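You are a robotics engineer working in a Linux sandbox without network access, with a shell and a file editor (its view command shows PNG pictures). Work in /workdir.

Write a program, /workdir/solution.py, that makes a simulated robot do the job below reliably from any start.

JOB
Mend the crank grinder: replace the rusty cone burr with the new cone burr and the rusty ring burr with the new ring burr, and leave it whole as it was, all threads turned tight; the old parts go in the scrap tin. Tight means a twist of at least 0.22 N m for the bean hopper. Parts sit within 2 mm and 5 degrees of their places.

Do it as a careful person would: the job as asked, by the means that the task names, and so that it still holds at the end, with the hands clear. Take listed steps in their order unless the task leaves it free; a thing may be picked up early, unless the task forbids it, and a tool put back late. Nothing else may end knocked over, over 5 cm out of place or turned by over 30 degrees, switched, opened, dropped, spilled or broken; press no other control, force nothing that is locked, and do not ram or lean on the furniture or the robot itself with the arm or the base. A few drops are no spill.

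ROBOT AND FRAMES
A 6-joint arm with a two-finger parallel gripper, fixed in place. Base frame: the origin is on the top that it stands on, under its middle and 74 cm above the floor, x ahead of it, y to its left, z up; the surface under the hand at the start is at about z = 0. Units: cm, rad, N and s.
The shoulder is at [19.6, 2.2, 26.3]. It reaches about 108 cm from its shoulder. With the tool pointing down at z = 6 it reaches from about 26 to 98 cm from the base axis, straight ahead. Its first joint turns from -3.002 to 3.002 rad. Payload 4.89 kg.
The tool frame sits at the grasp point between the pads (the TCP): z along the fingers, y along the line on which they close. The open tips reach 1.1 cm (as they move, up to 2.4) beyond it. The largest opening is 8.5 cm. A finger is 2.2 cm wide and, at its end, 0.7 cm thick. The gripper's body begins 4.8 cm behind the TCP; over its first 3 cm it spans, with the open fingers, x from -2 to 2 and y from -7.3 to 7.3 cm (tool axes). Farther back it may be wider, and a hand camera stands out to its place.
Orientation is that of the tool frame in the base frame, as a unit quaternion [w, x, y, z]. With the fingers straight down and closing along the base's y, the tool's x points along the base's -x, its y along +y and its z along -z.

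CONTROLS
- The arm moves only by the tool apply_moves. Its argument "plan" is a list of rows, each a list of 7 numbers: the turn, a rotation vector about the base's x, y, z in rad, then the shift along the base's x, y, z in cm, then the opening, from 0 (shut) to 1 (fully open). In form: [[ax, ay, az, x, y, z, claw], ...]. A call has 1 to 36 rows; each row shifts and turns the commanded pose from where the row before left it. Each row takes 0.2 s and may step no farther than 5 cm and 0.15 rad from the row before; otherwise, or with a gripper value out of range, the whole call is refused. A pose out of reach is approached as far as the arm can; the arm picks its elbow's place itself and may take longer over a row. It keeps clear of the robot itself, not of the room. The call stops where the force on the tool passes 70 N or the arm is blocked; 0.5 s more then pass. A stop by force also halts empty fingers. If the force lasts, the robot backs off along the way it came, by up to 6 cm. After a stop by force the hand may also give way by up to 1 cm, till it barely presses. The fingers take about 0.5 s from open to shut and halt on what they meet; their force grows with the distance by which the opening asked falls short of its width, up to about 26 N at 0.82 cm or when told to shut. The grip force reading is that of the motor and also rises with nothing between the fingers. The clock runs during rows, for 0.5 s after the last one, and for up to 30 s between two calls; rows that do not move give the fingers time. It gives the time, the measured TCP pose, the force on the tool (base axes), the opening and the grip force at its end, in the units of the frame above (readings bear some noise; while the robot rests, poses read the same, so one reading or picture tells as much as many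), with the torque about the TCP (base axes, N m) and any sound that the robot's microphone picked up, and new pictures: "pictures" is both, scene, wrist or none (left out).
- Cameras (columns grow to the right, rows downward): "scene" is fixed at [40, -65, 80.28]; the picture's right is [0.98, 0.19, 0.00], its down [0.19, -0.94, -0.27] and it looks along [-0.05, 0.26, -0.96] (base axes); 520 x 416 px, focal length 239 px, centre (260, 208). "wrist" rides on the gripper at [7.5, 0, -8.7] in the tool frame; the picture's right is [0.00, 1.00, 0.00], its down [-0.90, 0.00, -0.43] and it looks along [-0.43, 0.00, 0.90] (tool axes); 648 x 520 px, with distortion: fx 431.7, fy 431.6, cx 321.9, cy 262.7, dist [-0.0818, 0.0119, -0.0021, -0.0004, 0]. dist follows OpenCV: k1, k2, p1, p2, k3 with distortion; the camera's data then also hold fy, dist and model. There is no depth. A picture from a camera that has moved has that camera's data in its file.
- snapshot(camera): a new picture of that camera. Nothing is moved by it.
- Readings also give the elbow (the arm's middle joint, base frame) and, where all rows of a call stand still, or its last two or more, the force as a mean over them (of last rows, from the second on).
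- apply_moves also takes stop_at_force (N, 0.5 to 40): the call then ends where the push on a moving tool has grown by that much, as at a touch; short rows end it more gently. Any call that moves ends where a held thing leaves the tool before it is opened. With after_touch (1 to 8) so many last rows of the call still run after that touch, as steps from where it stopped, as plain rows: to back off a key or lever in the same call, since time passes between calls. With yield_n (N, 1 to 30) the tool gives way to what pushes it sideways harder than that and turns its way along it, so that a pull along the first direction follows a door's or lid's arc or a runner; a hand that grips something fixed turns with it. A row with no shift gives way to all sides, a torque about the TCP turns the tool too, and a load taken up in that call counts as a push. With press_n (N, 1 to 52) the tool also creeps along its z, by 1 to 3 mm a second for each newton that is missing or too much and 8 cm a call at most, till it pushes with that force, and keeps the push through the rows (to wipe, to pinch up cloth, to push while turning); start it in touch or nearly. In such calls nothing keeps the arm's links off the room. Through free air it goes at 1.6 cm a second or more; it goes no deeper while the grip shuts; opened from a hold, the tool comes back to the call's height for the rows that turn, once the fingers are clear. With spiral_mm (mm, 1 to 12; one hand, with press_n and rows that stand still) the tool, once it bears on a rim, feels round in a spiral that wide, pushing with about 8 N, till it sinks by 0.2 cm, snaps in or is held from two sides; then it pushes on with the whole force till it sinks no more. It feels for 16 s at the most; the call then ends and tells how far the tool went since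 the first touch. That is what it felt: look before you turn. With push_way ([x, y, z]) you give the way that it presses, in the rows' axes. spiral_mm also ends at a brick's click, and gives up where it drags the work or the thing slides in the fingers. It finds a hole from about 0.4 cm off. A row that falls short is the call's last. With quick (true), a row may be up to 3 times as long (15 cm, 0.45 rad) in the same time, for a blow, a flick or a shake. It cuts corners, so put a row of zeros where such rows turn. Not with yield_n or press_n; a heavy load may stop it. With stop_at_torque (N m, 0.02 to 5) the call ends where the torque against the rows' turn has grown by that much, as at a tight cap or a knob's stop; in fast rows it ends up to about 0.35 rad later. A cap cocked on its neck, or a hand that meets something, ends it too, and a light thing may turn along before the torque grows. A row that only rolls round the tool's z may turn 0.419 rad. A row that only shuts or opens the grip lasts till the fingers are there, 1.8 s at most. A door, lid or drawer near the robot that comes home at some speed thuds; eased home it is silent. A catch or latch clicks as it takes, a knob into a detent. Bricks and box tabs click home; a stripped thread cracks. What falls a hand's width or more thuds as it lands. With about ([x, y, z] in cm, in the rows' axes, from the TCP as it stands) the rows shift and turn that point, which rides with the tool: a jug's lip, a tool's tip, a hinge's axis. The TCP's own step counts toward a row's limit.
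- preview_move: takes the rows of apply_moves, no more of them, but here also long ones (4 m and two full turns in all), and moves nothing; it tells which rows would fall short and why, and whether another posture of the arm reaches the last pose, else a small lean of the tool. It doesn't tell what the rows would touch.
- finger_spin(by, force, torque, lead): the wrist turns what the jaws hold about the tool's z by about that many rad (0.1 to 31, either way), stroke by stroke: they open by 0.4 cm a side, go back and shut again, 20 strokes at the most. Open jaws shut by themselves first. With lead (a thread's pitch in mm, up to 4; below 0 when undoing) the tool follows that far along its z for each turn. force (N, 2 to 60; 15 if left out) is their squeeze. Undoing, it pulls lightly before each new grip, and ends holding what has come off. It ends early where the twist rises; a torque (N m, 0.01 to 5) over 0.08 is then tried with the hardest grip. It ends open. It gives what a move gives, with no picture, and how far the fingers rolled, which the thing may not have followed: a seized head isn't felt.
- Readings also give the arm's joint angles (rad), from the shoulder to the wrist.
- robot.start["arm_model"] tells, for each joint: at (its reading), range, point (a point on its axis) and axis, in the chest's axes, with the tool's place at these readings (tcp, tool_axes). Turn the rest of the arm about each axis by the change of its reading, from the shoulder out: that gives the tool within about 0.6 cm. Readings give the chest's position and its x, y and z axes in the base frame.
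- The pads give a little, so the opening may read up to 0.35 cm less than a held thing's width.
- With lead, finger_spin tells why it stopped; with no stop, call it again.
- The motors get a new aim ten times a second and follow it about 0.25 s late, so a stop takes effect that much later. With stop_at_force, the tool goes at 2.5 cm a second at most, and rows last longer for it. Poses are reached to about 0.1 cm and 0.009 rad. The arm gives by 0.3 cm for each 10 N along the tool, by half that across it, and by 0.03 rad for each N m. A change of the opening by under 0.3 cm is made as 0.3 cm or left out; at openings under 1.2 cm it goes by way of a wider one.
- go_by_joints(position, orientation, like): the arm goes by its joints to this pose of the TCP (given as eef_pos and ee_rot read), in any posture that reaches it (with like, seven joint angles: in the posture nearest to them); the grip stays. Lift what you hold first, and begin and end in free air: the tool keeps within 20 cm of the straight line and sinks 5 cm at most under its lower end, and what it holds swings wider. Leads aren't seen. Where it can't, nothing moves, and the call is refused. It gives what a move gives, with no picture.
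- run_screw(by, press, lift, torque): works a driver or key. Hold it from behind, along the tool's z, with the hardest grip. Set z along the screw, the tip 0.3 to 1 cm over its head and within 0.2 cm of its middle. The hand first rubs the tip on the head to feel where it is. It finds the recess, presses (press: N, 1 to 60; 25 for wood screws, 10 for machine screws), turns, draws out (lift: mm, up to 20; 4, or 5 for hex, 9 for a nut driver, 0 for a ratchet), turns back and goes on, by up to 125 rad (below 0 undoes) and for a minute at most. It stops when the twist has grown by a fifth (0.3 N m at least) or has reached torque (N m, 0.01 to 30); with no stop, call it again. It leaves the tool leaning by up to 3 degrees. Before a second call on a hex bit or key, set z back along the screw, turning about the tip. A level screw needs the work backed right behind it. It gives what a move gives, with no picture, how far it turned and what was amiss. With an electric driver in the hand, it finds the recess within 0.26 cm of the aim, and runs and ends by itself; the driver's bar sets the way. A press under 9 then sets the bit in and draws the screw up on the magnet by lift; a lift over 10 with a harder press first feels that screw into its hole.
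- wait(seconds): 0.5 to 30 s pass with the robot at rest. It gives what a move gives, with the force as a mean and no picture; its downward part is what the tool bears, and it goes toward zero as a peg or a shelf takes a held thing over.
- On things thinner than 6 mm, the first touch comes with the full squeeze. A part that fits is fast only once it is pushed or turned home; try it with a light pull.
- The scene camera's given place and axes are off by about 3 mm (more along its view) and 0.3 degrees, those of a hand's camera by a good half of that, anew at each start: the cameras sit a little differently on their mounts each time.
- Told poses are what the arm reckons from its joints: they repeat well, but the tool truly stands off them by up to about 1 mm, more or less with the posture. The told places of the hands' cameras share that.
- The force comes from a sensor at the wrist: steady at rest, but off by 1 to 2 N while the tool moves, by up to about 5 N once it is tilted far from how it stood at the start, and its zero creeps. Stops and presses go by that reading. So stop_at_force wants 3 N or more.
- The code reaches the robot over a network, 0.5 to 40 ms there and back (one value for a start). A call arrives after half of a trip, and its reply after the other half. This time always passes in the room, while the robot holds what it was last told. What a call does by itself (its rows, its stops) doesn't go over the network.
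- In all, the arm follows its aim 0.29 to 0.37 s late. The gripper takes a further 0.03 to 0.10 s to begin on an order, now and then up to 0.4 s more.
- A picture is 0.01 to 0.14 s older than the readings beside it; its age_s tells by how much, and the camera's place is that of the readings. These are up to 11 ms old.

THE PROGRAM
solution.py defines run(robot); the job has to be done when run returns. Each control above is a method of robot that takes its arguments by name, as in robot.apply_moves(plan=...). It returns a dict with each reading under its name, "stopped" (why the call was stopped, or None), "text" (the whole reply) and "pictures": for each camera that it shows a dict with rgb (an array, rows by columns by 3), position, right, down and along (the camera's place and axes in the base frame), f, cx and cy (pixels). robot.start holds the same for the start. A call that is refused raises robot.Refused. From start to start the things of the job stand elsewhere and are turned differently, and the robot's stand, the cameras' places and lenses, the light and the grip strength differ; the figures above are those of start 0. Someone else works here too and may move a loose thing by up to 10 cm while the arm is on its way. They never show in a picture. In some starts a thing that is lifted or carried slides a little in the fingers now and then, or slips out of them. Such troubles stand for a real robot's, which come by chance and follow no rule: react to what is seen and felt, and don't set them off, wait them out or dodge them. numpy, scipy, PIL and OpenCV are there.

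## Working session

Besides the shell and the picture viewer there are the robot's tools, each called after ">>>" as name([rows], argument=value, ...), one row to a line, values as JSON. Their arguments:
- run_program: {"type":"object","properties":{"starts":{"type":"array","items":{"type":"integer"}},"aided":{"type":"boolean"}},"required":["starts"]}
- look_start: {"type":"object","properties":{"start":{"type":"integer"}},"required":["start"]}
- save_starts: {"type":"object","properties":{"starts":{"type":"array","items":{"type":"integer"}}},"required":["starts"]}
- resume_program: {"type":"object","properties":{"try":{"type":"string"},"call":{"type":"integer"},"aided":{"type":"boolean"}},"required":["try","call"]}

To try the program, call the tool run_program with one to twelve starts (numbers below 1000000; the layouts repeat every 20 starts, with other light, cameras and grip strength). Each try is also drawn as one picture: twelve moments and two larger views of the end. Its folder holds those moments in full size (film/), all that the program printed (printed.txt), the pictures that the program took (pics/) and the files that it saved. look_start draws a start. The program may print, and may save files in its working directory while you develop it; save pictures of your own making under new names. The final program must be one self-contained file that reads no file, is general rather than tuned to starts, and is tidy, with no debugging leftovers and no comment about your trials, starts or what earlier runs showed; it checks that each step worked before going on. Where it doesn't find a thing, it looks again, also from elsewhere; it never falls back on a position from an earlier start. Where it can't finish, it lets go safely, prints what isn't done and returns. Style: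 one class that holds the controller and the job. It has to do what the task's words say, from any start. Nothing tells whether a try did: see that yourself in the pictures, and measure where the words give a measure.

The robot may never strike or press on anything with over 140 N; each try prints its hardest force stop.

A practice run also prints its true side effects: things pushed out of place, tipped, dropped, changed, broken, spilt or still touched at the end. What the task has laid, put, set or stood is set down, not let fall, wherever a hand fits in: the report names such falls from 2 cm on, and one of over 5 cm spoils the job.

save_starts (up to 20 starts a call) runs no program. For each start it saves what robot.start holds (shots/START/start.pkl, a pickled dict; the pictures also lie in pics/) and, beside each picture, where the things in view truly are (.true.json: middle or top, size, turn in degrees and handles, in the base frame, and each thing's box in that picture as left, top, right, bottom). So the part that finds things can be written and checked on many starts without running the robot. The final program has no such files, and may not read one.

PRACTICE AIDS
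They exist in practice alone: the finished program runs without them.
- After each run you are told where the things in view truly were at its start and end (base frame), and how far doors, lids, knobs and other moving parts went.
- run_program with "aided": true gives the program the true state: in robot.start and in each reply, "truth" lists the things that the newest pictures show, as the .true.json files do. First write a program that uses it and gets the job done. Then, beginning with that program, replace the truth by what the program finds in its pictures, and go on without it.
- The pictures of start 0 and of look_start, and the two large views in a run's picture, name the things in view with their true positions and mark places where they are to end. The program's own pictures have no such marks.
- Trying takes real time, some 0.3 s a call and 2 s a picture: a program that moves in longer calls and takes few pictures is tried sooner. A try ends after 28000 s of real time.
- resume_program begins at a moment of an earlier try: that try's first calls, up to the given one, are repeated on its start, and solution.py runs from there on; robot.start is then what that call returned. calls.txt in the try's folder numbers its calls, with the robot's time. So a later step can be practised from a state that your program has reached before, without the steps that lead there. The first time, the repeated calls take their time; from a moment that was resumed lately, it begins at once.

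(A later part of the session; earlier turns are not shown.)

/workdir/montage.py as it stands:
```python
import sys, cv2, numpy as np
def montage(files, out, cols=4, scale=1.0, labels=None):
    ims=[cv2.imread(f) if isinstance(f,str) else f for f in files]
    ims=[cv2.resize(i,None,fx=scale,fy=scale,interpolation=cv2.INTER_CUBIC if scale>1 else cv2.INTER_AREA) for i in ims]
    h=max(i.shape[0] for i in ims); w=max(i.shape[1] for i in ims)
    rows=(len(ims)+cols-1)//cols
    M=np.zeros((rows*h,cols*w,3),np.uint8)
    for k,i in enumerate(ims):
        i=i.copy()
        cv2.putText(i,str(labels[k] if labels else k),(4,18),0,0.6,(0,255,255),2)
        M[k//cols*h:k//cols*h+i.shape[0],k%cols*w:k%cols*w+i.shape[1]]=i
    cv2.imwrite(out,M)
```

View /workdir/view/wrists.png

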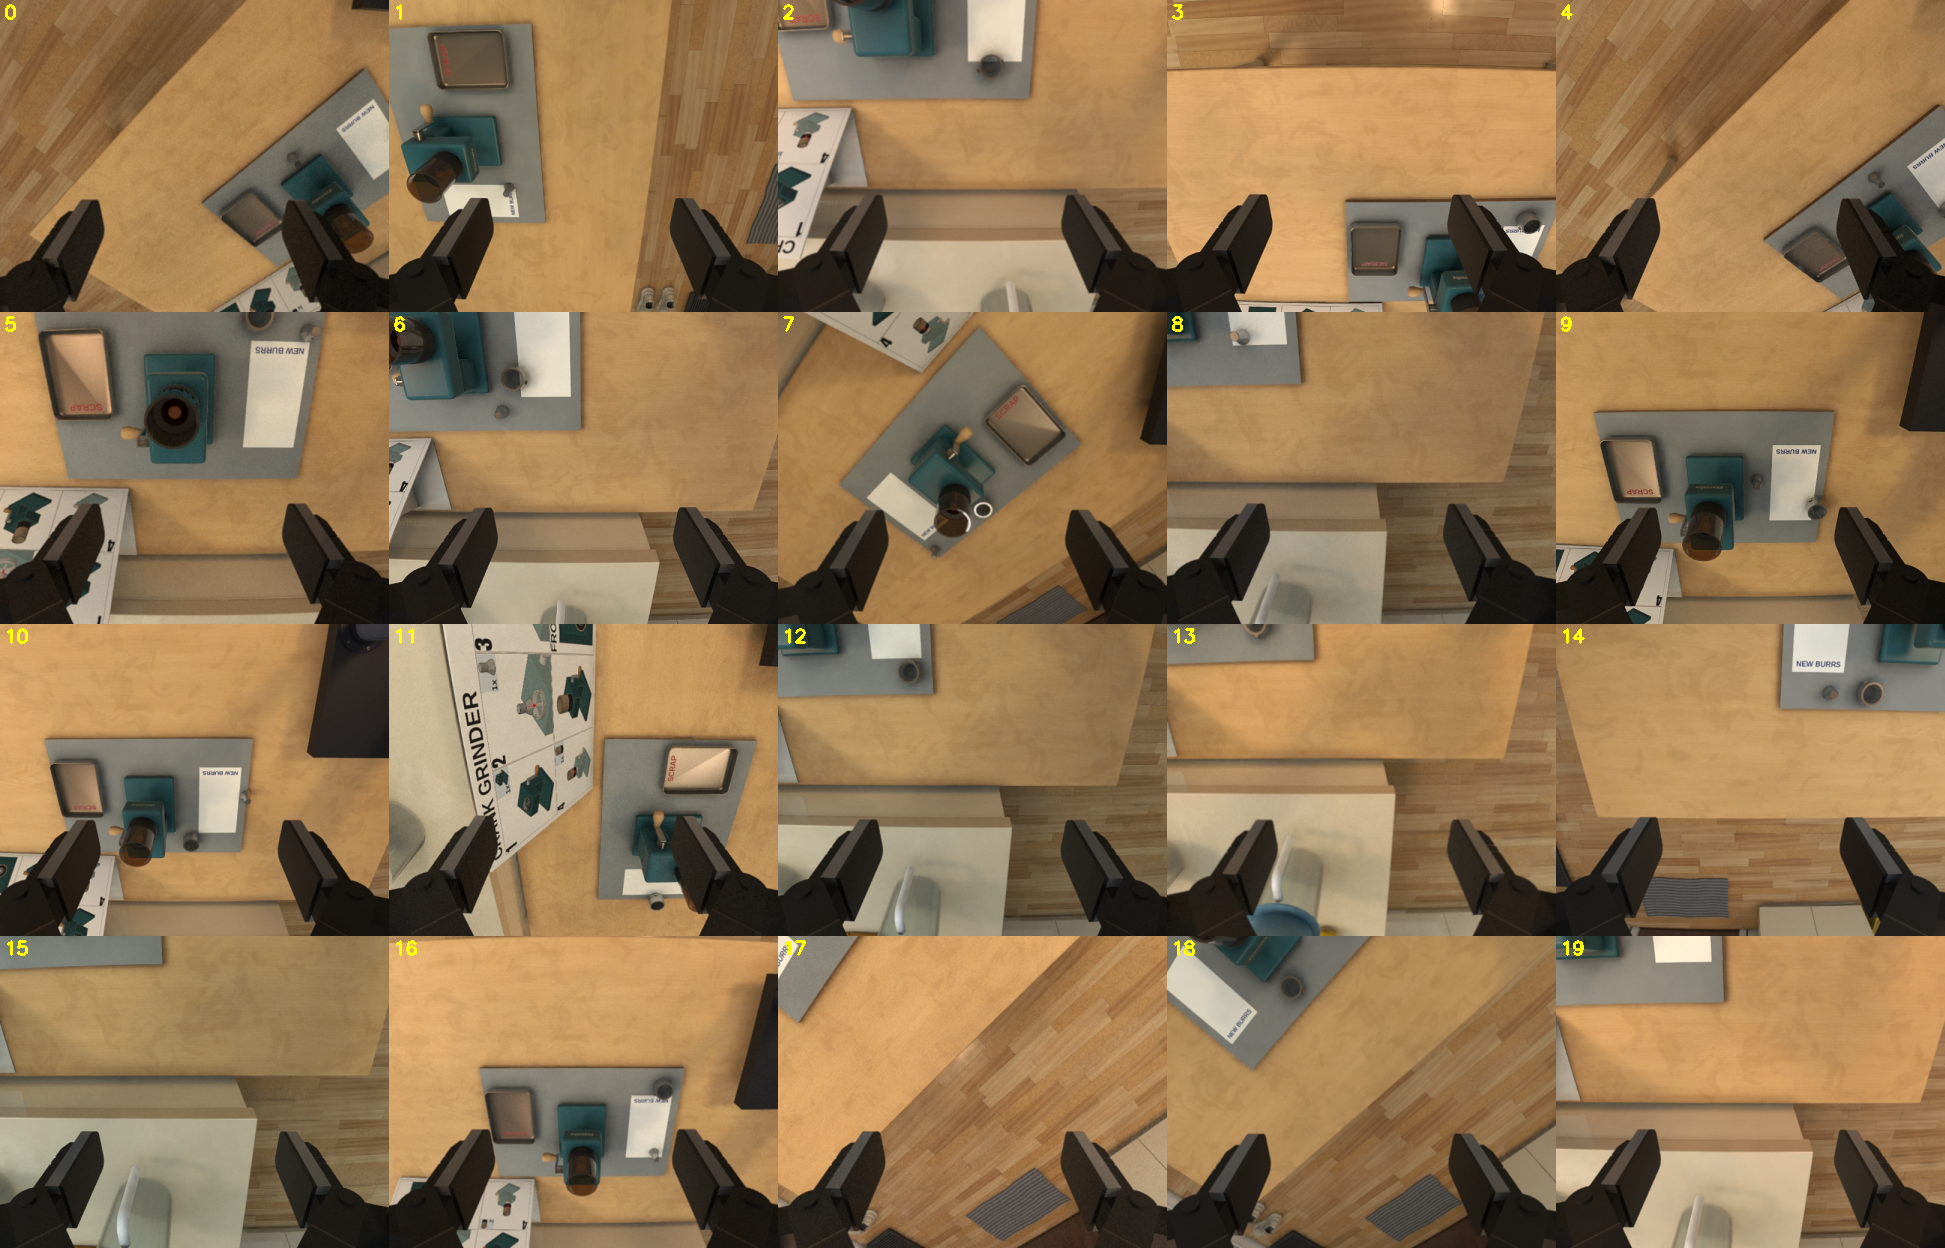

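```bash
cd /workdir; mkdir -p dev; cat > dev/base.py <<'E'
import numpy as np, cv2, pickle
from scipy.spatial.transform import Rotation as Rot
np.set_printoptions(precision=3, suppress=True, linewidth=160)

def quat_R(q): return Rot.from_quat([q[1],q[2],q[3],q[0]]).as_matrix()
def R_quat(R):
    x,y,z,w=Rot.from_matrix(R).as_quat(); return [w,x,y,z]
def Rz(a): return Rot.from_rotvec([0,0,a]).as_matrix()
DOWN=np.diag([-1.,1,-1])
def down(yaw): return Rz(yaw)@DOWN
CAM_P=np.array([7.5,0,-8.7])
CAM_R=np.array([[0,1,0],[-0.9026,0,-0.4305],[-0.4305,0,0.9026]]).T
def unit(v): v=np.array(v,float); return v/np.linalg.norm(v)
def cam_pose(target,along,right,dist):
    a=unit(along); r=unit(np.array(right,float)-a*np.dot(a,right)); d=np.cross(a,r)
    R=np.stack([r,d,a],1)@CAM_R.T
    R=Rot.from_matrix(R).as_matrix()
    return np.array(target)-a*dist-R@CAM_P,R
class Dev:
    def __init__(s,robot):
        s.r=robot; s.last=robot.start; s.claw=min(1,s.last['width']/8.5); s.n=0
    @property
    def p(s): return np.array(s.last['eef_pos'])
    @property
    def R(s): return quat_R(s.last['ee_rot'])
    def show(s,tag=''):
        l=s.last
        print(tag,'t',l['time'],'p',l['eef_pos'],'q',l['ee_rot'],'F',l['contact_force'],'T',l['ft_torque'],'w',l['width'],'g',l['grip_force'],'j',l['joint angles'],'stop',l['stopped'],[x for x in l['text'].split('\n') if x.split(':')[0] not in ('time','eef_pos','ee_rot','contact_force','ft_torque','width','grip_force','joint angles','elbow','chest position','chest axes')])
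    def rows(s,plan,**k):
        s.last=s.r.apply_moves(plan=[[float(x) for x in r] for r in plan],**k); return s.last
    def go(s,p=None,R=None,step=3.0,turn=0.12,**k):
        p=s.p if p is None else np.array(p,float); R=s.R if R is None else R
        d=p-s.p; w=Rot.from_matrix(R@s.R.T).as_rotvec()
        n=int(max(1,np.ceil(np.linalg.norm(d)/step),np.ceil(np.linalg.norm(w)/turn)))
        plan=[[*(w/n),*(d/n),s.claw]]*n
        for i in range(0,n,36):
            s.rows(plan[i:i+36],**k)
            if s.last['stopped']: print('STOP',s.last['stopped']); break
    def grip(s,w):
        s.claw=float(np.clip(w/8.5,0,1)); s.rows([[0]*6+[s.claw]])
    def snap(s,name,cam='wrist'):
        o=s.r.snapshot(camera=cam)
        pic=o['pictures'][cam]
        pickle.dump(dict(pic=pic,p=s.p,R=s.R,width=s.last['width'],truth=o.get('truth')),open(f'{name}.pkl','wb'))
        cv2.imwrite(f'{name}.png',pic['rgb'][:,:,::-1]); return pic
E
cat > dev/e1.py <<'E'
def run(robot):
    d=Dev(robot)
    # leaflet of layout 11
    n=unit([0,0.94,0.34]); up=np.array([0,-0.34,0.94])
    c=np.array([20.8,-54.1,13.3])
    al=unit([0,-0.75,-0.66])
    p,R=cam_pose(c,al,[-1,0,0],38)
    print(p); d.go(p,R); d.show(); d.snap('leaf_all')
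    k=0
    for v in (5,-6):
        for u in (14,0,-14):
            p,R=cam_pose(c+up*(v-1.5)+[u,0,0],al,[-1,0,0],21)
            d.go(p,R); d.show(); d.snap(f'leaf_{k}'); k+=1
    d.go(d.p+[0,5,20])
E
cat dev/base.py dev/e1.py > solution.py
```

```text
(no output)
```

>>> run_program(starts=[11], aided=true)

```text
start 11: the program ran to its end; ended at 13 s after 15 calls; force stops 0; side effects: none; picture: runs/003_start11/film.png
truly, at the start (base frame, cm): new ring burr middle [77.3, -30.3, 2.6], turned 9.0 degrees; bean hopper middle [54.0, -29.5, 17.8], turned -180.0 degrees; scrap tin top [36.5, -26.5, 1.5], turned -180.0 degrees; grinder leaflet middle [20.8, -58.9, 13.3], turned 180.0 degrees; vacuum jar lid middle [41.6, -85.9, 27.1], turned to 0.0 degrees (shut 0.0, open 100.0)
truly, at the end (base frame, cm): new ring burr middle [77.3, -30.3, 2.6], turned 9.0 degrees; bean hopper middle [54.0, -29.5, 17.8], turned -180.0 degrees; scrap tin top [36.5, -26.5, 1.5], turned -180.0 degrees; grinder leaflet middle [20.8, -58.9, 13.3], turned 180.0 degrees; grinder crank middle [46.9, -35.3, 8.1], turned to 0.0 degrees (shut 0.0, open 360.0); scrap tin middle [36.5, -26.5, 2.2], turned -180.0 degrees
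truly, parts that move: vacuum jar lid turns from 0 (shut) to 100 (open) degrees: 0 at the start, 0 to 0 on the way, 0 at the end; grinder crank turns from 0 (shut) to 360 (open) degrees: 0 at the start, 0 to 0 on the way, 0 at the end; vacuum release key slides from 0 (shut) to 3 (open) mm: -0 at the start, -0 to -0 on the way, -0 at the end
813]
 t 3.7 p [20.97, -34.75, 31.05] q [-0.382, -0.503, 0.676, -0.379] F [-0.3, -1.3, 2.2] T [0.36, -0.03, 0.0] w 8.53 g 0.2 j [-1.264, -0.028, 0.0, 2.791, 3.857, 1.979, -2.796] stop None ["out of reach, approached as far as the arm can: row 15 (row 15: the arm would meet the robot's body; short by 0.7 cm and 0.052 rad)", "joints allow a turn about the tool's z of: [5.76, -0.175]"]
 t 5.9 p [34.91, -45.88, 20.89] q [0.424, 0.565, -0.564, 0.428] F [-1.9, -2.2, 2.0] T [0.36, -0.02, 0.26] w 8.53 g 0.1 j [-1.04, 0.757, 0.0, 2.34, 4.351, 2.073, -2.981] stop None ["joints allow a turn about the tool's z of: [5.934, 0.0]"]
 t 7.4 p [24.7, -45.75, 20.84] q [-0.422, -0.56, 0.57, -0.428] F [-1.8, -1.6, 2.0] T [0.34, -0.03, 0.22] w 8.53 g 0.1 j [-1.351, 0.777, 0.0, 2.534, 4.592, 1.784, -3.063] stop None ['out of reach, approached as far as the arm can: row 4 (row 4: joint 6 at its end (1 is at the shoulder); short by 1.1 cm and 0.017 rad)', "joints allow a turn about the tool's z of: [6.109, 0.0]"]
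 t 8.4 p [22.9, -45.79, 20.88] q [-0.418, -0.555, 0.577, -0.43] F [-1.3, -1.6, 2.4] T [0.41, -0.03, 0.16] w 8.53 g 0.1 j [-1.417, 0.78, 0.0, 2.562, 4.625, 1.724, -3.061] stop None ['out of reach, approached as far as the arm can: row 1 (row 1: joint 6 at its end (1 is at the shoulder); short by 1.2 cm and 0.017 rad)', "joints allow a turn about the tool's z of: [6.109, 0.0]"]
 t 9.3 p [23.8, -45.5, 20.13] q [-0.418, -0.554, 0.577, -0.43] F [-1.8, -1.8, 2.7] T [0.45, -0.03, 0.23] w 8.53 g 0.0 j [-1.379, 0.808, 0.0, 2.546, 4.636, 1.761, -3.051] stop None ["out of reach, approached as far as the arm can: row 1 (row 1: the arm would meet the robot's body; short by 1.5 cm and 0.0 rad)", "joints allow a turn about the tool's z of: [6.109, 0.0]"]
 t 10.3 p [23.79, -45.5, 20.13] q [-0.418, -0.555, 0.577, -0.43] F [-1.7, -1.6, 2.7] T [0.43, -0.03, 0.2] w 8.53 g 0.0 j [-1.381, 0.808, 0.0, 2.546, 4.636, 1.761, -3.051] stop None ["out of reach, approached as far as the arm can: row 1 (row 1: the arm would meet the robot's body; short by 2.7 cm and 0.017 rad)", "joints allow a turn about the tool's z of: [6.109, 0.0]"]
 t 11.2 p [23.79, -45.5, 20.13] q [-0.418, -0.555, 0.577, -0.43] F [-1.9, -1.8, 2.9] T [0.47, -0.03, 0.23] w 8.53 g 0.1 j [-1.381, 0.808, 0.0, 2.546, 4.636, 1.761, -3.051] stop None ["out of reach, approached as far as the arm can: row 1 (row 1: the arm would meet the robot's body; short by 2.8 cm and 0.0 rad)", "joints allow a turn about the tool's z of: [6.109, 0.0]"]
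```

```bash
cd /workdir; ls runs/003_start11 runs/003_start11/*/; cat runs/003_start11/calls.txt; python3 -c "
from montage import *
d='runs/003_start11/'
montage([d+f'leaf_{k}.png' for k in ('all',0,1,2,3,4)],'view/a.png',3,1.0)"
```

```text
runs/003_start11:
calls.txt
film
film.png
leaf_0.pkl
leaf_0.png
leaf_1.pkl
leaf_1.png
leaf_2.pkl
leaf_2.png
leaf_3.pkl
leaf_3.png
leaf_4.pkl
leaf_4.png
leaf_5.pkl
leaf_5.png
leaf_all.pkl
leaf_all.png
pics
printed.txt
solution.py

runs/003_start11/film/:
00_0s.png
01_0s.png
02_6s.png
03_6s.png
04_6s.png
05_6s.png
06_11s.png
07_11s.png
08_11s.png
09_11s.png
10_13s.png
11_13s.png

runs/003_start11/pics/:
000_scene.json
000_scene.png
000_wrist.json
000_wrist.png
002_wrist.json
002_wrist.png
005_wrist.json
005_wrist.png
007_wrist.json
007_wrist.png
009_wrist.json
009_wrist.png
011_wrist.json
011_wrist.png
013_wrist.json
013_wrist.png
016_wrist.json
016_wrist.png
1 3.7 s apply_moves
2 3.7 s snapshot
3 5.9 s apply_moves
4 5.9 s snapshot
5 7.4 s apply_moves
6 7.5 s snapshot
7 8.4 s apply_moves
8 8.4 s snapshot
9 9.3 s apply_moves
10 9.4 s snapshot
11 10.3 s apply_moves
12 10.3 s snapshot
13 11.2 s apply_moves
14 11.3 s snapshot
15 13.4 s apply_moves
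```

View /workdir/view/a.png

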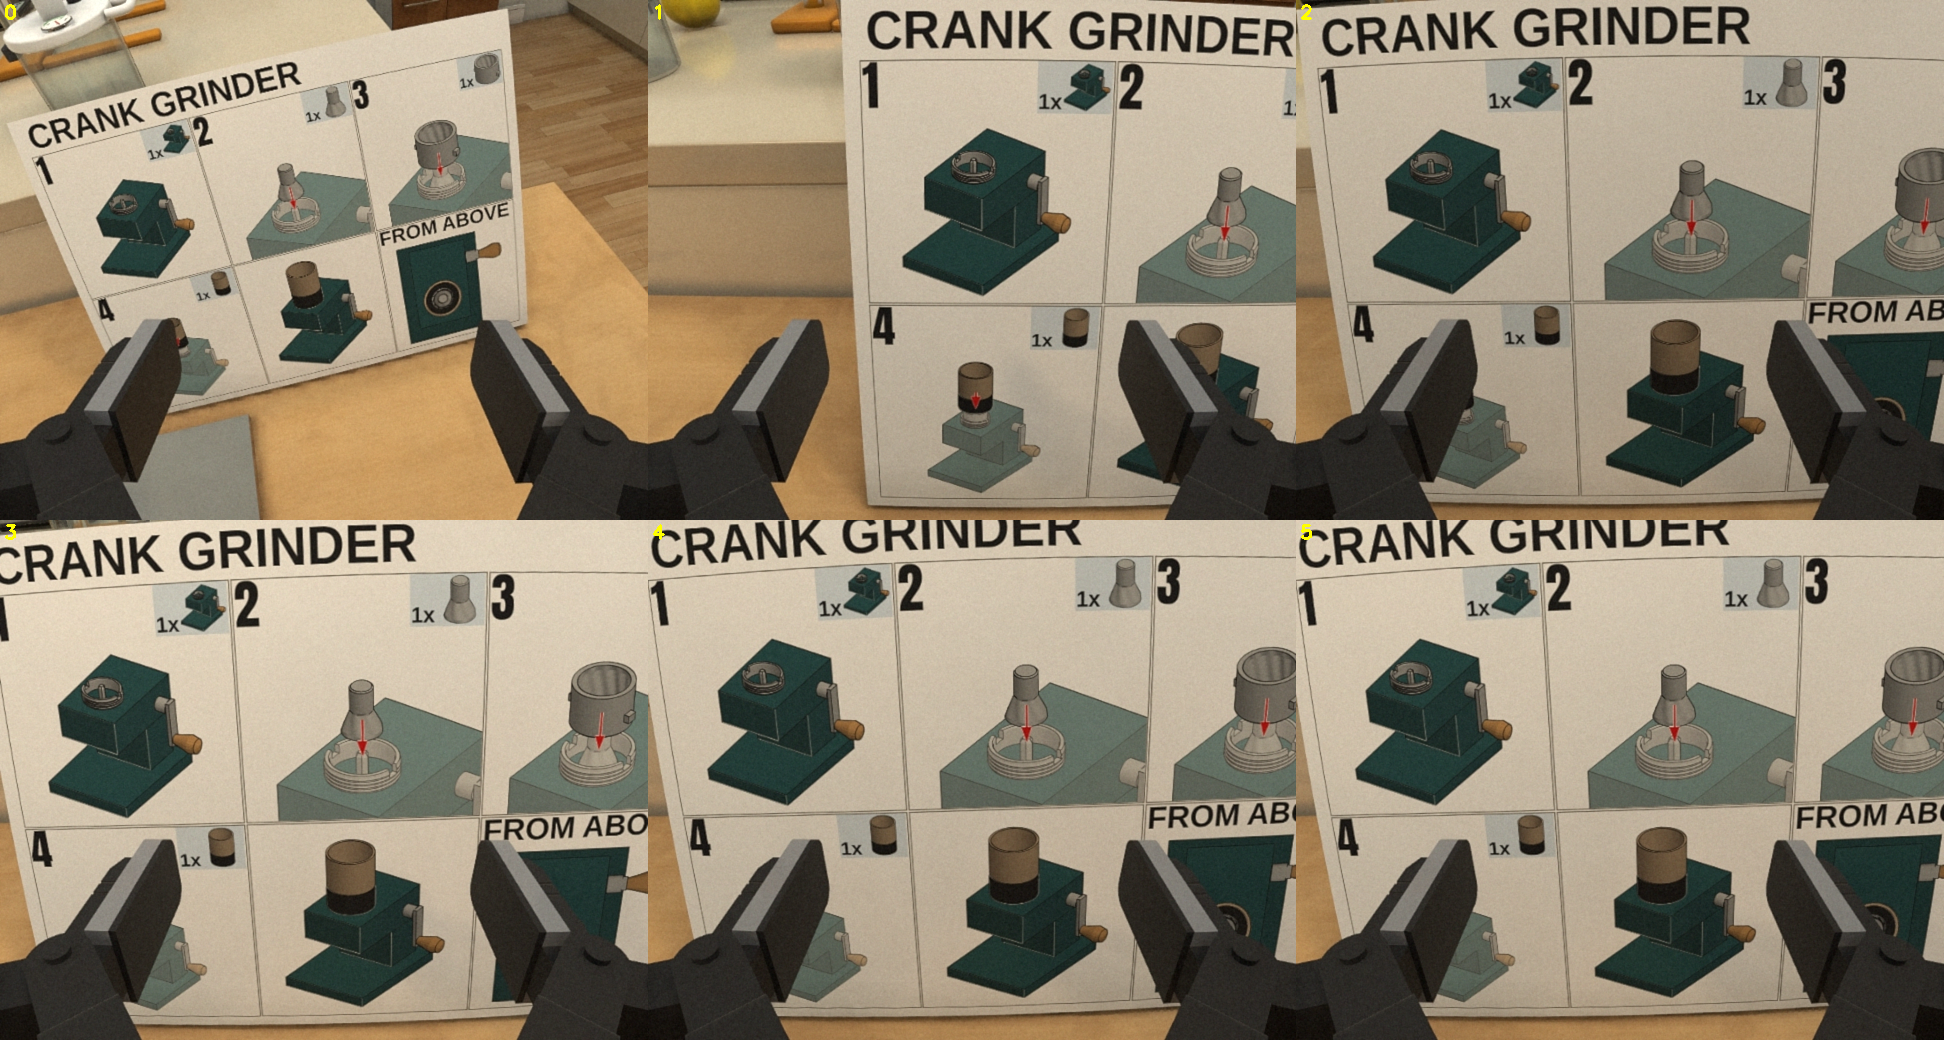

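```bash
cd /workdir; python3 -c "
from montage import *
d='runs/003_start11/'
a=cv2.imread(d+'leaf_2.png'); b=cv2.imread(d+'leaf_all.png')
montage([a[140:300,290:450],a[130:290,520:648],a[130:230,50:160],b[230:350,390:510]],'view/a.png',2,5.0)"
```

```text
(no output)
```

View /workdir/view/a.png

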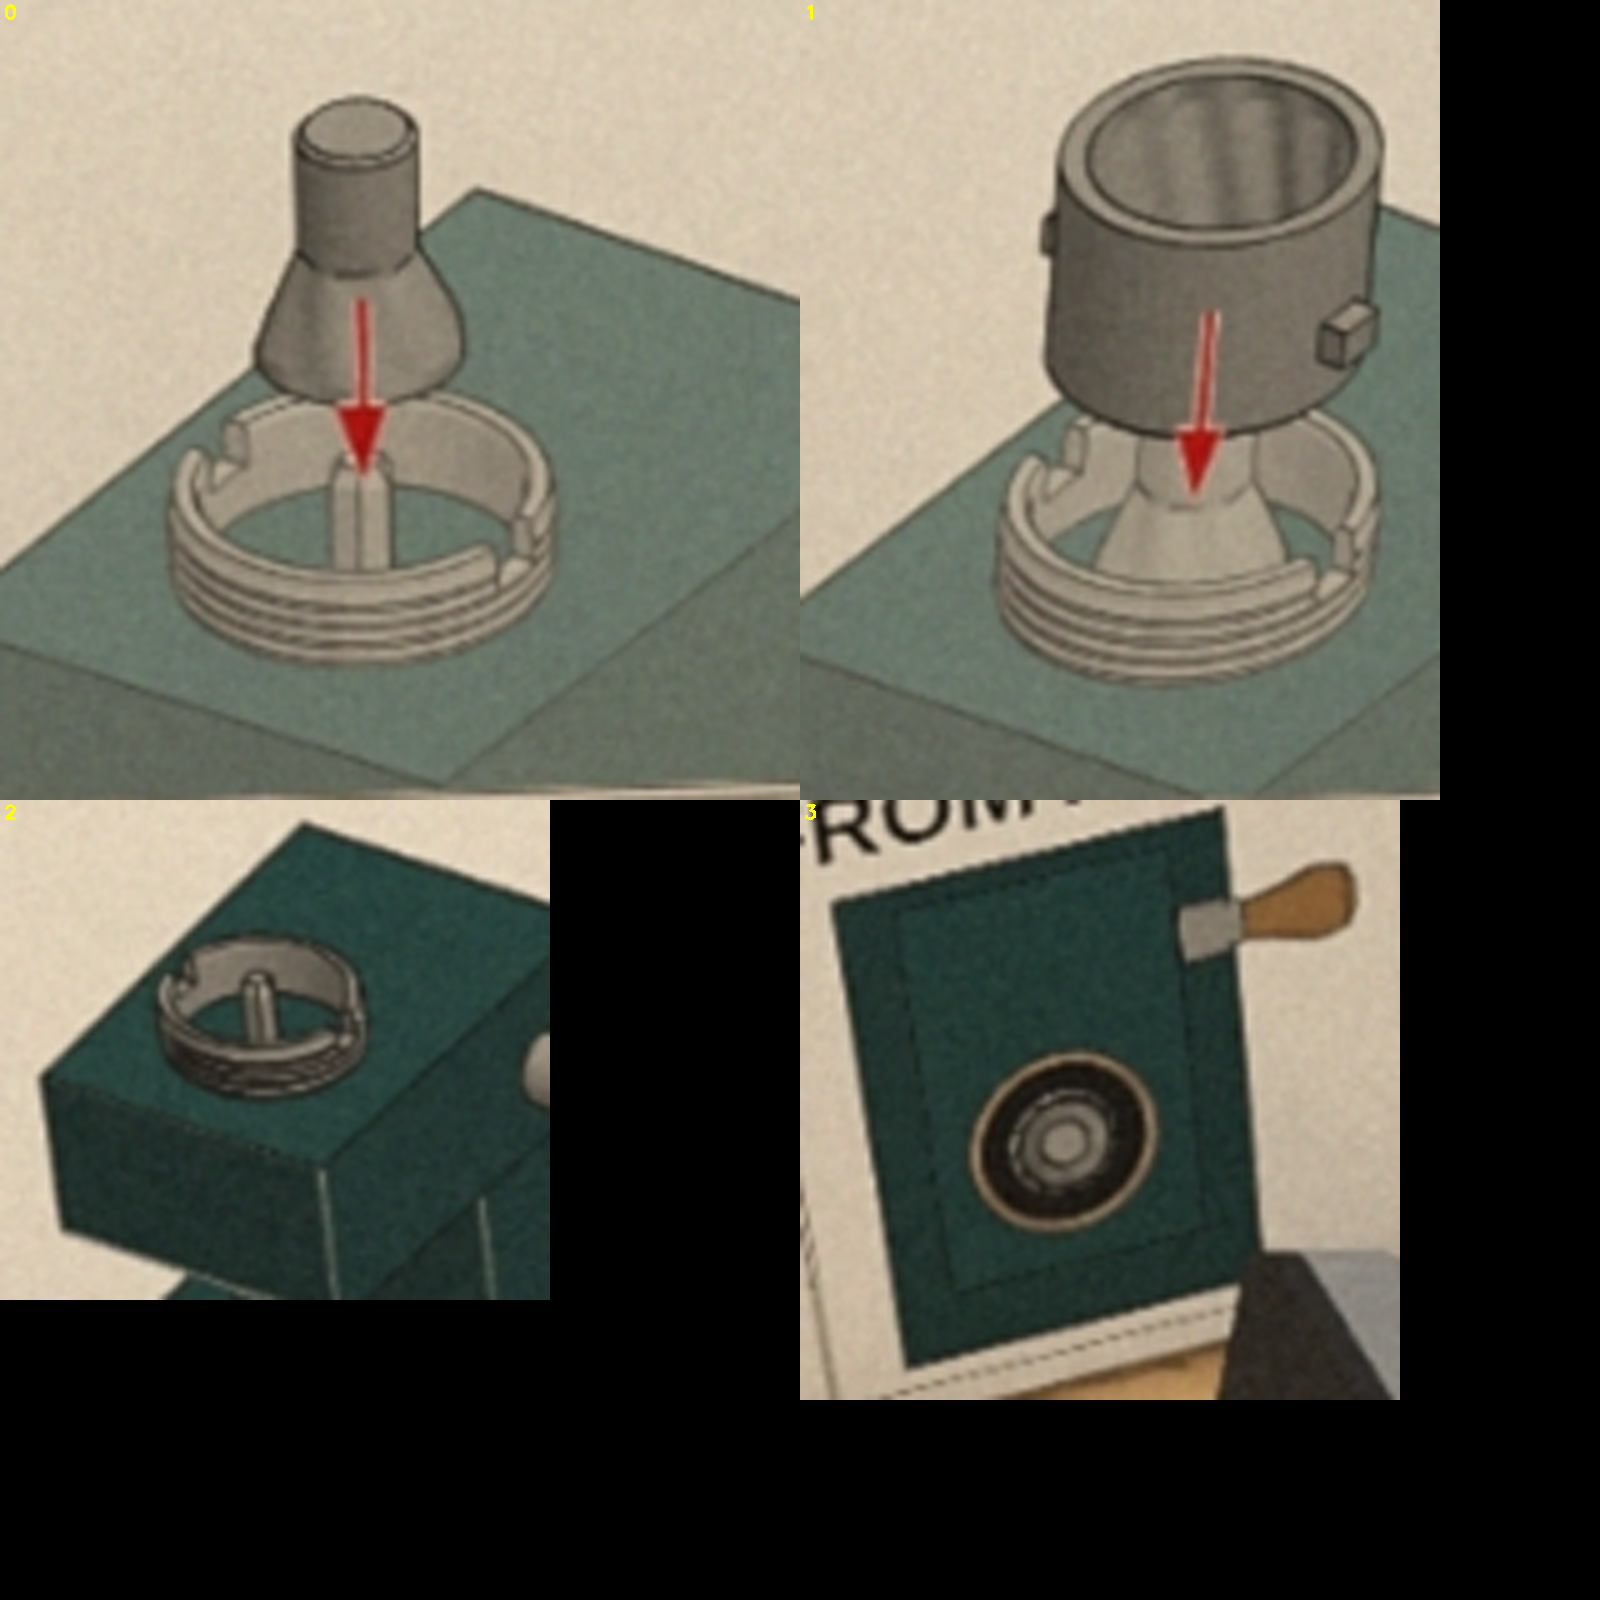

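```bash
cd /workdir; cat > dev/e2.py <<'E'
def run(robot):
    d=Dev(robot)
    H=np.array([29.5,-56,17.8]); ring=np.array([40.7,-39.9,2.6]); cone=np.array([24.4,-43.3,2.8])
    def look(t,yaw,dist,name,tilt=0):
        R=down(yaw)@Rot.from_rotvec([0,tilt,0]).as_matrix()
        p=t-R@(CAM_P+CAM_R[:,2]*dist)
        d.go(p,R); d.show(name); d.snap(name)
    look(H-[0,0,10],-1.57,45,'over',0.445)
    look(H+[0,0,4],-1.57,17,'hop_top',0.445)
    look(H+[0,0,4],-1.57,17,'hop_obl')
    look(ring,-1.57,35,'ring_far')
    look(ring,-1.57,15,'ring_obl')
    look(ring,-1.57,15,'ring_top',0.445)
    look(cone,-1.57,35,'cone_far')
    look(cone,-1.57,15,'cone_obl')
    d.go([24.4,-43.3,28]); d.go([29.5,-56,28],down(-1.57)); d.show(); d.snap('above')
    d.go([29.5,-56,19.5]); d.show(); d.snap('at')
    d.grip(0); d.show(); d.snap('gripped')
    d.last=robot.finger_spin(by=-6,force=30,lead=-3); d.show('spin'); d.snap('spun')
    print(d.last.get('truth'))
E
cat dev/base.py dev/e2.py > solution.py
```

```text
(no output)
```

>>> run_program(starts=[2], aided=true)

```text
start 2: the program ran to its end; ended at 70 s after 25 calls; force stops 0; side effects: none; picture: runs/004_start2/film.png
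truly, at the start (base frame, cm): new cone burr middle [24.4, -43.3, 2.8], turned 45.0 degrees; new ring burr middle [40.7, -39.9, 2.6], turned 111.0 degrees; bean hopper middle [29.5, -56.0, 17.8], turned -90.0 degrees; rusty cone burr middle [29.5, -56.0, 15.3], turned -90.0 degrees; rusty ring burr middle [29.5, -56.0, 15.1], turned -90.0 degrees; scrap tin top [26.5, -73.5, 1.5], turned -90.0 degrees; crank grinder middle [31.0, -56.0, 8.3], turned -90.0 degrees; grinder crank middle [35.3, -63.1, 8.1], turned to 0.0 degrees (shut 0.0, open 360.0)
truly, at the end (base frame, cm): new cone burr middle [24.4, -43.3, 2.8], turned 45.0 degrees; new ring burr middle [40.7, -39.9, 2.6], turned 111.0 degrees; bean hopper middle [29.5, -56.0, 18.0], turned -106.0 degrees; rusty ring burr middle [29.5, -56.0, 15.1], turned -90.0 degrees; scrap tin top [26.5, -73.5, 1.5], turned -90.0 degrees; crank grinder middle [31.0, -56.0, 8.3], turned -90.0 degrees; grinder crank middle [35.3, -63.1, 8.1], turned to 0.0 degrees (shut 0.0, open 360.0); grinder repair board middle [30.5, -56.0, 0.6], turned -90.0 degrees; scrap tin middle [26.5, -73.5, 2.2], turned -90.0 degrees; grinder leaflet middle [58.5, -89.0, 13.3], turned -90.0 degrees
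truly, parts that move: grinder crank turns from 0 (shut) to 360 (open) degrees: 0 at the start, 0 to 0 on the way, 0 at the end
0.003, 0.705, 0.709, 0.0] F [-0.4, 1.1, -0.3] T [-0.15, -0.04, 0.01] w 8.53 g 0.1 j [-1.395, 0.309, 0.0, 1.644, 1.95, 1.574, 0.171] stop None ["joints allow a turn about the tool's z of: [2.793, -3.142]"]
 t 22.9 p [29.53, -55.95, 19.55] q [-0.003, 0.705, 0.709, 0.0] F [-0.5, -0.4, 1.5] T [0.06, -0.07, 0.0] w 8.53 g 0.1 j [-1.395, 0.401, 0.0, 1.752, 2.15, 1.574, 0.171] stop None ["joints allow a turn about the tool's z of: [2.793, -3.142]"]
 t 24.9 p [29.51, -55.96, 19.53] q [-0.003, 0.705, 0.709, 0.0] F [1.0, -1.1, 0.8] T [-0.14, 0.17, 0.11] w 5.92 g 27.5 j [-1.395, 0.401, 0.0, 1.754, 2.152, 1.574, 0.171] stop None ['mean force: [0.06, -0.35, 1.34]', "joints allow a turn about the tool's z of: [2.793, -3.142]"]
spin t 70.5 p [29.49, -56.02, 19.89] q [-0.004, 0.802, 0.598, -0.004] F [0.0, -0.5, -0.3] T [0.06, 0.0, -0.01] w 7.32 g 0.1 j [-1.393, 0.398, 0.0, 1.749, 2.145, 1.58, 0.468] stop None ['mean force: [-0.07, -0.03, -0.23]', 'fingers rolled: -6.004', 'strokes: 5']
[{'name': 'new cone burr', 'centre': [24.4, -43.3, 2.8], 'size': [2.8, 2.8, 3.4], 'yaw': 45.0, 'tilt': 0, 'foot_top_z': [1.1, 4.5]}, {'name': 'new ring burr', 'centre': [40.7, -39.9, 2.6], 'size': [5.1, 4.3, 3.0], 'yaw': 111.0, 'tilt': 0, 'foot_top_z': [1.1, 4.1]}, {'name': 'bean hopper', 'centre': [29.5, -56.0, 18.0], 'size': [5.9, 5.9, 8.0], 'yaw': -106.0, 'tilt': 0, 'foot_top_z': [14.0, 22.0]}, {'name': 'rusty cone burr', 'centre': [29.5, -56.0, 15.3], 'size': [2.8, 2.8, 3.4], 'yaw': -90.0, 'tilt': 0, 'foot_top_z': [13.6, 17.0]}, {'name': 'rusty ring burr', 'centre': [29.5, -56.0, 15.1], 'size': [5.1, 4.3, 3.0], 'yaw': -90.0, 'tilt': 0, 'foot_top_z': [13.6, 16.6]}, {'name': 'scrap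 tin', 'top': [26.5, -73.5, 1.5], 'size': [10.4, 14.4], 'yaw': -90.0}, {'name': 'crank grinder', 'centre': [31.0, -56.0, 8.3], 'size': [12.0, 16.0, 14.3], 'yaw': -90.0, 'tilt': 0, 'foot_top_z': [1.1, 15.4]}, {'name': 'grinder crank', 'centre': [35.3, -63.1, 8.1], 'handles': [[35.3, -64.4, 6.7]], 'moves': 'turns', 'axis': [0.0, -1.0, 0.0], 'pivot': [35.3, -60.2, 11.1], 'now': 0.0, 'shut_open': [0.0, 360.0]}, {'name': 'grinder repair board', 'centre': [30.5, -56.0, 0.6], 'size': [48.0, 33.0, 1.1], 'yaw': -90.0, 'tilt': 0, 'foot_top_z': [0.0, 1.1]}, {'name': 'scrap tin', 'centre': [26.5, -73.5, 2.2], 'size': [11.0, 15.0, 2.2], 'yaw': -90.0, 'tilt': 0, 'foot_top_z': [1.1, 3.3]}, {'name': 'grinder leaflet', 'centre': [58.5, -89.0, 13.3], 'size': [42.0, 19.3, 26.5], 'yaw': -90.0, 'tilt': 0, 'foot_top_z': [0.0, 26.5]}]
```

```bash
cd /workdir; cut -c1-330 runs/004_start2/printed.txt | head -14; python3 -c "
from montage import *
d='runs/004_start2/'
n='over hop_top hop_obl ring_far ring_obl ring_top cone_far cone_obl above at gripped spun'.split()
montage([d+f'{k}.png' for k in n],'view/a.png',3,1.0,n)"
```

```text
over t 3.5 p [29.49, -58.98, 41.72] q [-0.157, 0.69, 0.69, 0.157] F [-0.9, 0.1, 1.5] T [-0.09, -0.11, -0.05] w 8.53 g 0.0 j [-1.428, 0.613, 0.0, 0.785, 0.955, 1.51, 0.127] stop None ["joints allow a turn about the tool's z of: [2.793, -3.142]"]
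hop_top t 5.2 p [29.47, -59.04, 27.78] q [-0.158, 0.689, 0.69, 0.157] F [-1.2, -0.8, 2.0] T [0.01, -0.13, -0.06] w 8.53 g 0.1 j [-1.428, 0.616, 0.0, 1.136, 1.309, 1.51, 0.127] stop None ["joints allow a turn about the tool's z of: [2.793, -3.142]"]
hop_obl t 6.7 p [29.59, -56.16, 28.42] q [0.004, 0.706, 0.708, -0.002] F [0.2, -0.5, 0.6] T [0.08, 0.02, 0.02] w 8.53 g 0.2 j [-1.396, 0.304, 0.0, 1.641, 1.955, 1.571, 0.173] stop None ["joints allow a turn about the tool's z of: [2.793, -3.142]"]
ring_far t 9.2 p [40.65, -32.31, 25.37] q [-0.001, 0.706, 0.708, -0.003] F [-0.4, -0.7, -0.1] T [0.11, -0.09, 0.01] w 8.53 g 0.0 j [-1.035, 0.03, 0.0, 2.051, 2.082, 1.576, 0.534] stop None ["joints allow a turn about the tool's z of: [2.443, -3.491]"]
ring_obl t 11.6 p [40.72, -40.97, 7.53] q [0.0, 0.709, 0.705, 0.001] F [-0.2, 0.8, 0.5] T [-0.12, -0.04, 0.0] w 8.53 g 0.0 j [-1.121, 0.482, 0.0, 2.054, 2.534, 1.569, 0.456] stop None ["joints allow a turn about the tool's z of: [2.618, -3.491]"]
ring_top t 13.1 p [40.69, -42.89, 6.53] q [-0.155, 0.689, 0.69, 0.159] F [-0.9, 0.1, 1.0] T [-0.05, -0.09, -0.06] w 8.53 g 0.0 j [-1.208, 0.642, 0.0, 1.721, 1.944, 1.412, 0.328] stop None ["joints allow a turn about the tool's z of: [2.618, -3.316]"]
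cone_far t 15.6 p [24.41, -35.69, 25.69] q [0.001, 0.707, 0.707, -0.001] F [0.2, 0.2, 0.4] T [-0.01, 0.03, 0.02] w 8.53 g 0.0 j [-1.435, -0.161, 0.0, 2.22, 2.061, 1.571, 0.136] stop None ["joints allow a turn about the tool's z of: [2.793, -3.142]"]
cone_obl t 17.7 p [24.38, -44.36, 7.58] q [-0.001, 0.707, 0.707, -0.001] F [-0.1, 0.1, 0.3] T [-0.02, 0.0, 0.02] w 8.53 g 0.1 j [-1.459, 0.393, 0.0, 2.217, 2.608, 1.573, 0.112] stop None ["joints allow a turn about the tool's z of: [2.793, -3.142]"]
 t 21.6 p [29.51, -56.0, 27.92] q [-0.003, 0.705, 0.709, 0.0] F [-0.4, 1.1, -0.3] T [-0.15, -0.04, 0.01] w 8.53 g 0.1 j [-1.395, 0.309, 0.0, 1.644, 1.95, 1.574, 0.171] stop None ["joints allow a turn about the tool's z of: [2.793, -3.142]"]
 t 22.9 p [29.53, -55.95, 19.55] q [-0.003, 0.705, 0.709, 0.0] F [-0.5, -0.4, 1.5] T [0.06, -0.07, 0.0] w 8.53 g 0.1 j [-1.395, 0.401, 0.0, 1.752, 2.15, 1.574, 0.171] stop None ["joints allow a turn about the tool's z of: [2.793, -3.142]"]
 t 24.9 p [29.51, -55.96, 19.53] q [-0.003, 0.705, 0.709, 0.0] F [1.0, -1.1, 0.8] T [-0.14, 0.17, 0.11] w 5.92 g 27.5 j [-1.395, 0.401, 0.0, 1.754, 2.152, 1.574, 0.171] stop None ['mean force: [0.06, -0.35, 1.34]', "joints allow a turn about the tool's z of: [2.793, -3.142]"]
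spin t 70.5 p [29.49, -56.02, 19.89] q [-0.004, 0.802, 0.598, -0.004] F [0.0, -0.5, -0.3] T [0.06, 0.0, -0.01] w 7.32 g 0.1 j [-1.393, 0.398, 0.0, 1.749, 2.145, 1.58, 0.468] stop None ['mean force: [-0.07, -0.03, -0.23]', 'fingers rolled: -6.004', 'strokes: 5']
[{'name': 'new cone burr', 'centre': [24.4, -43.3, 2.8], 'size': [2.8, 2.8, 3.4], 'yaw': 45.0, 'tilt': 0, 'foot_top_z': [1.1, 4.5]}, {'name': 'new ring burr', 'centre': [40.7, -39.9, 2.6], 'size': [5.1, 4.3, 3.0], 'yaw': 111.0, 'tilt': 0, 'foot_top_z': [1.1, 4.1]}, {'name': 'bean hopper', 'centre': [29.5, -56.0, 18.0], 'size': [
```

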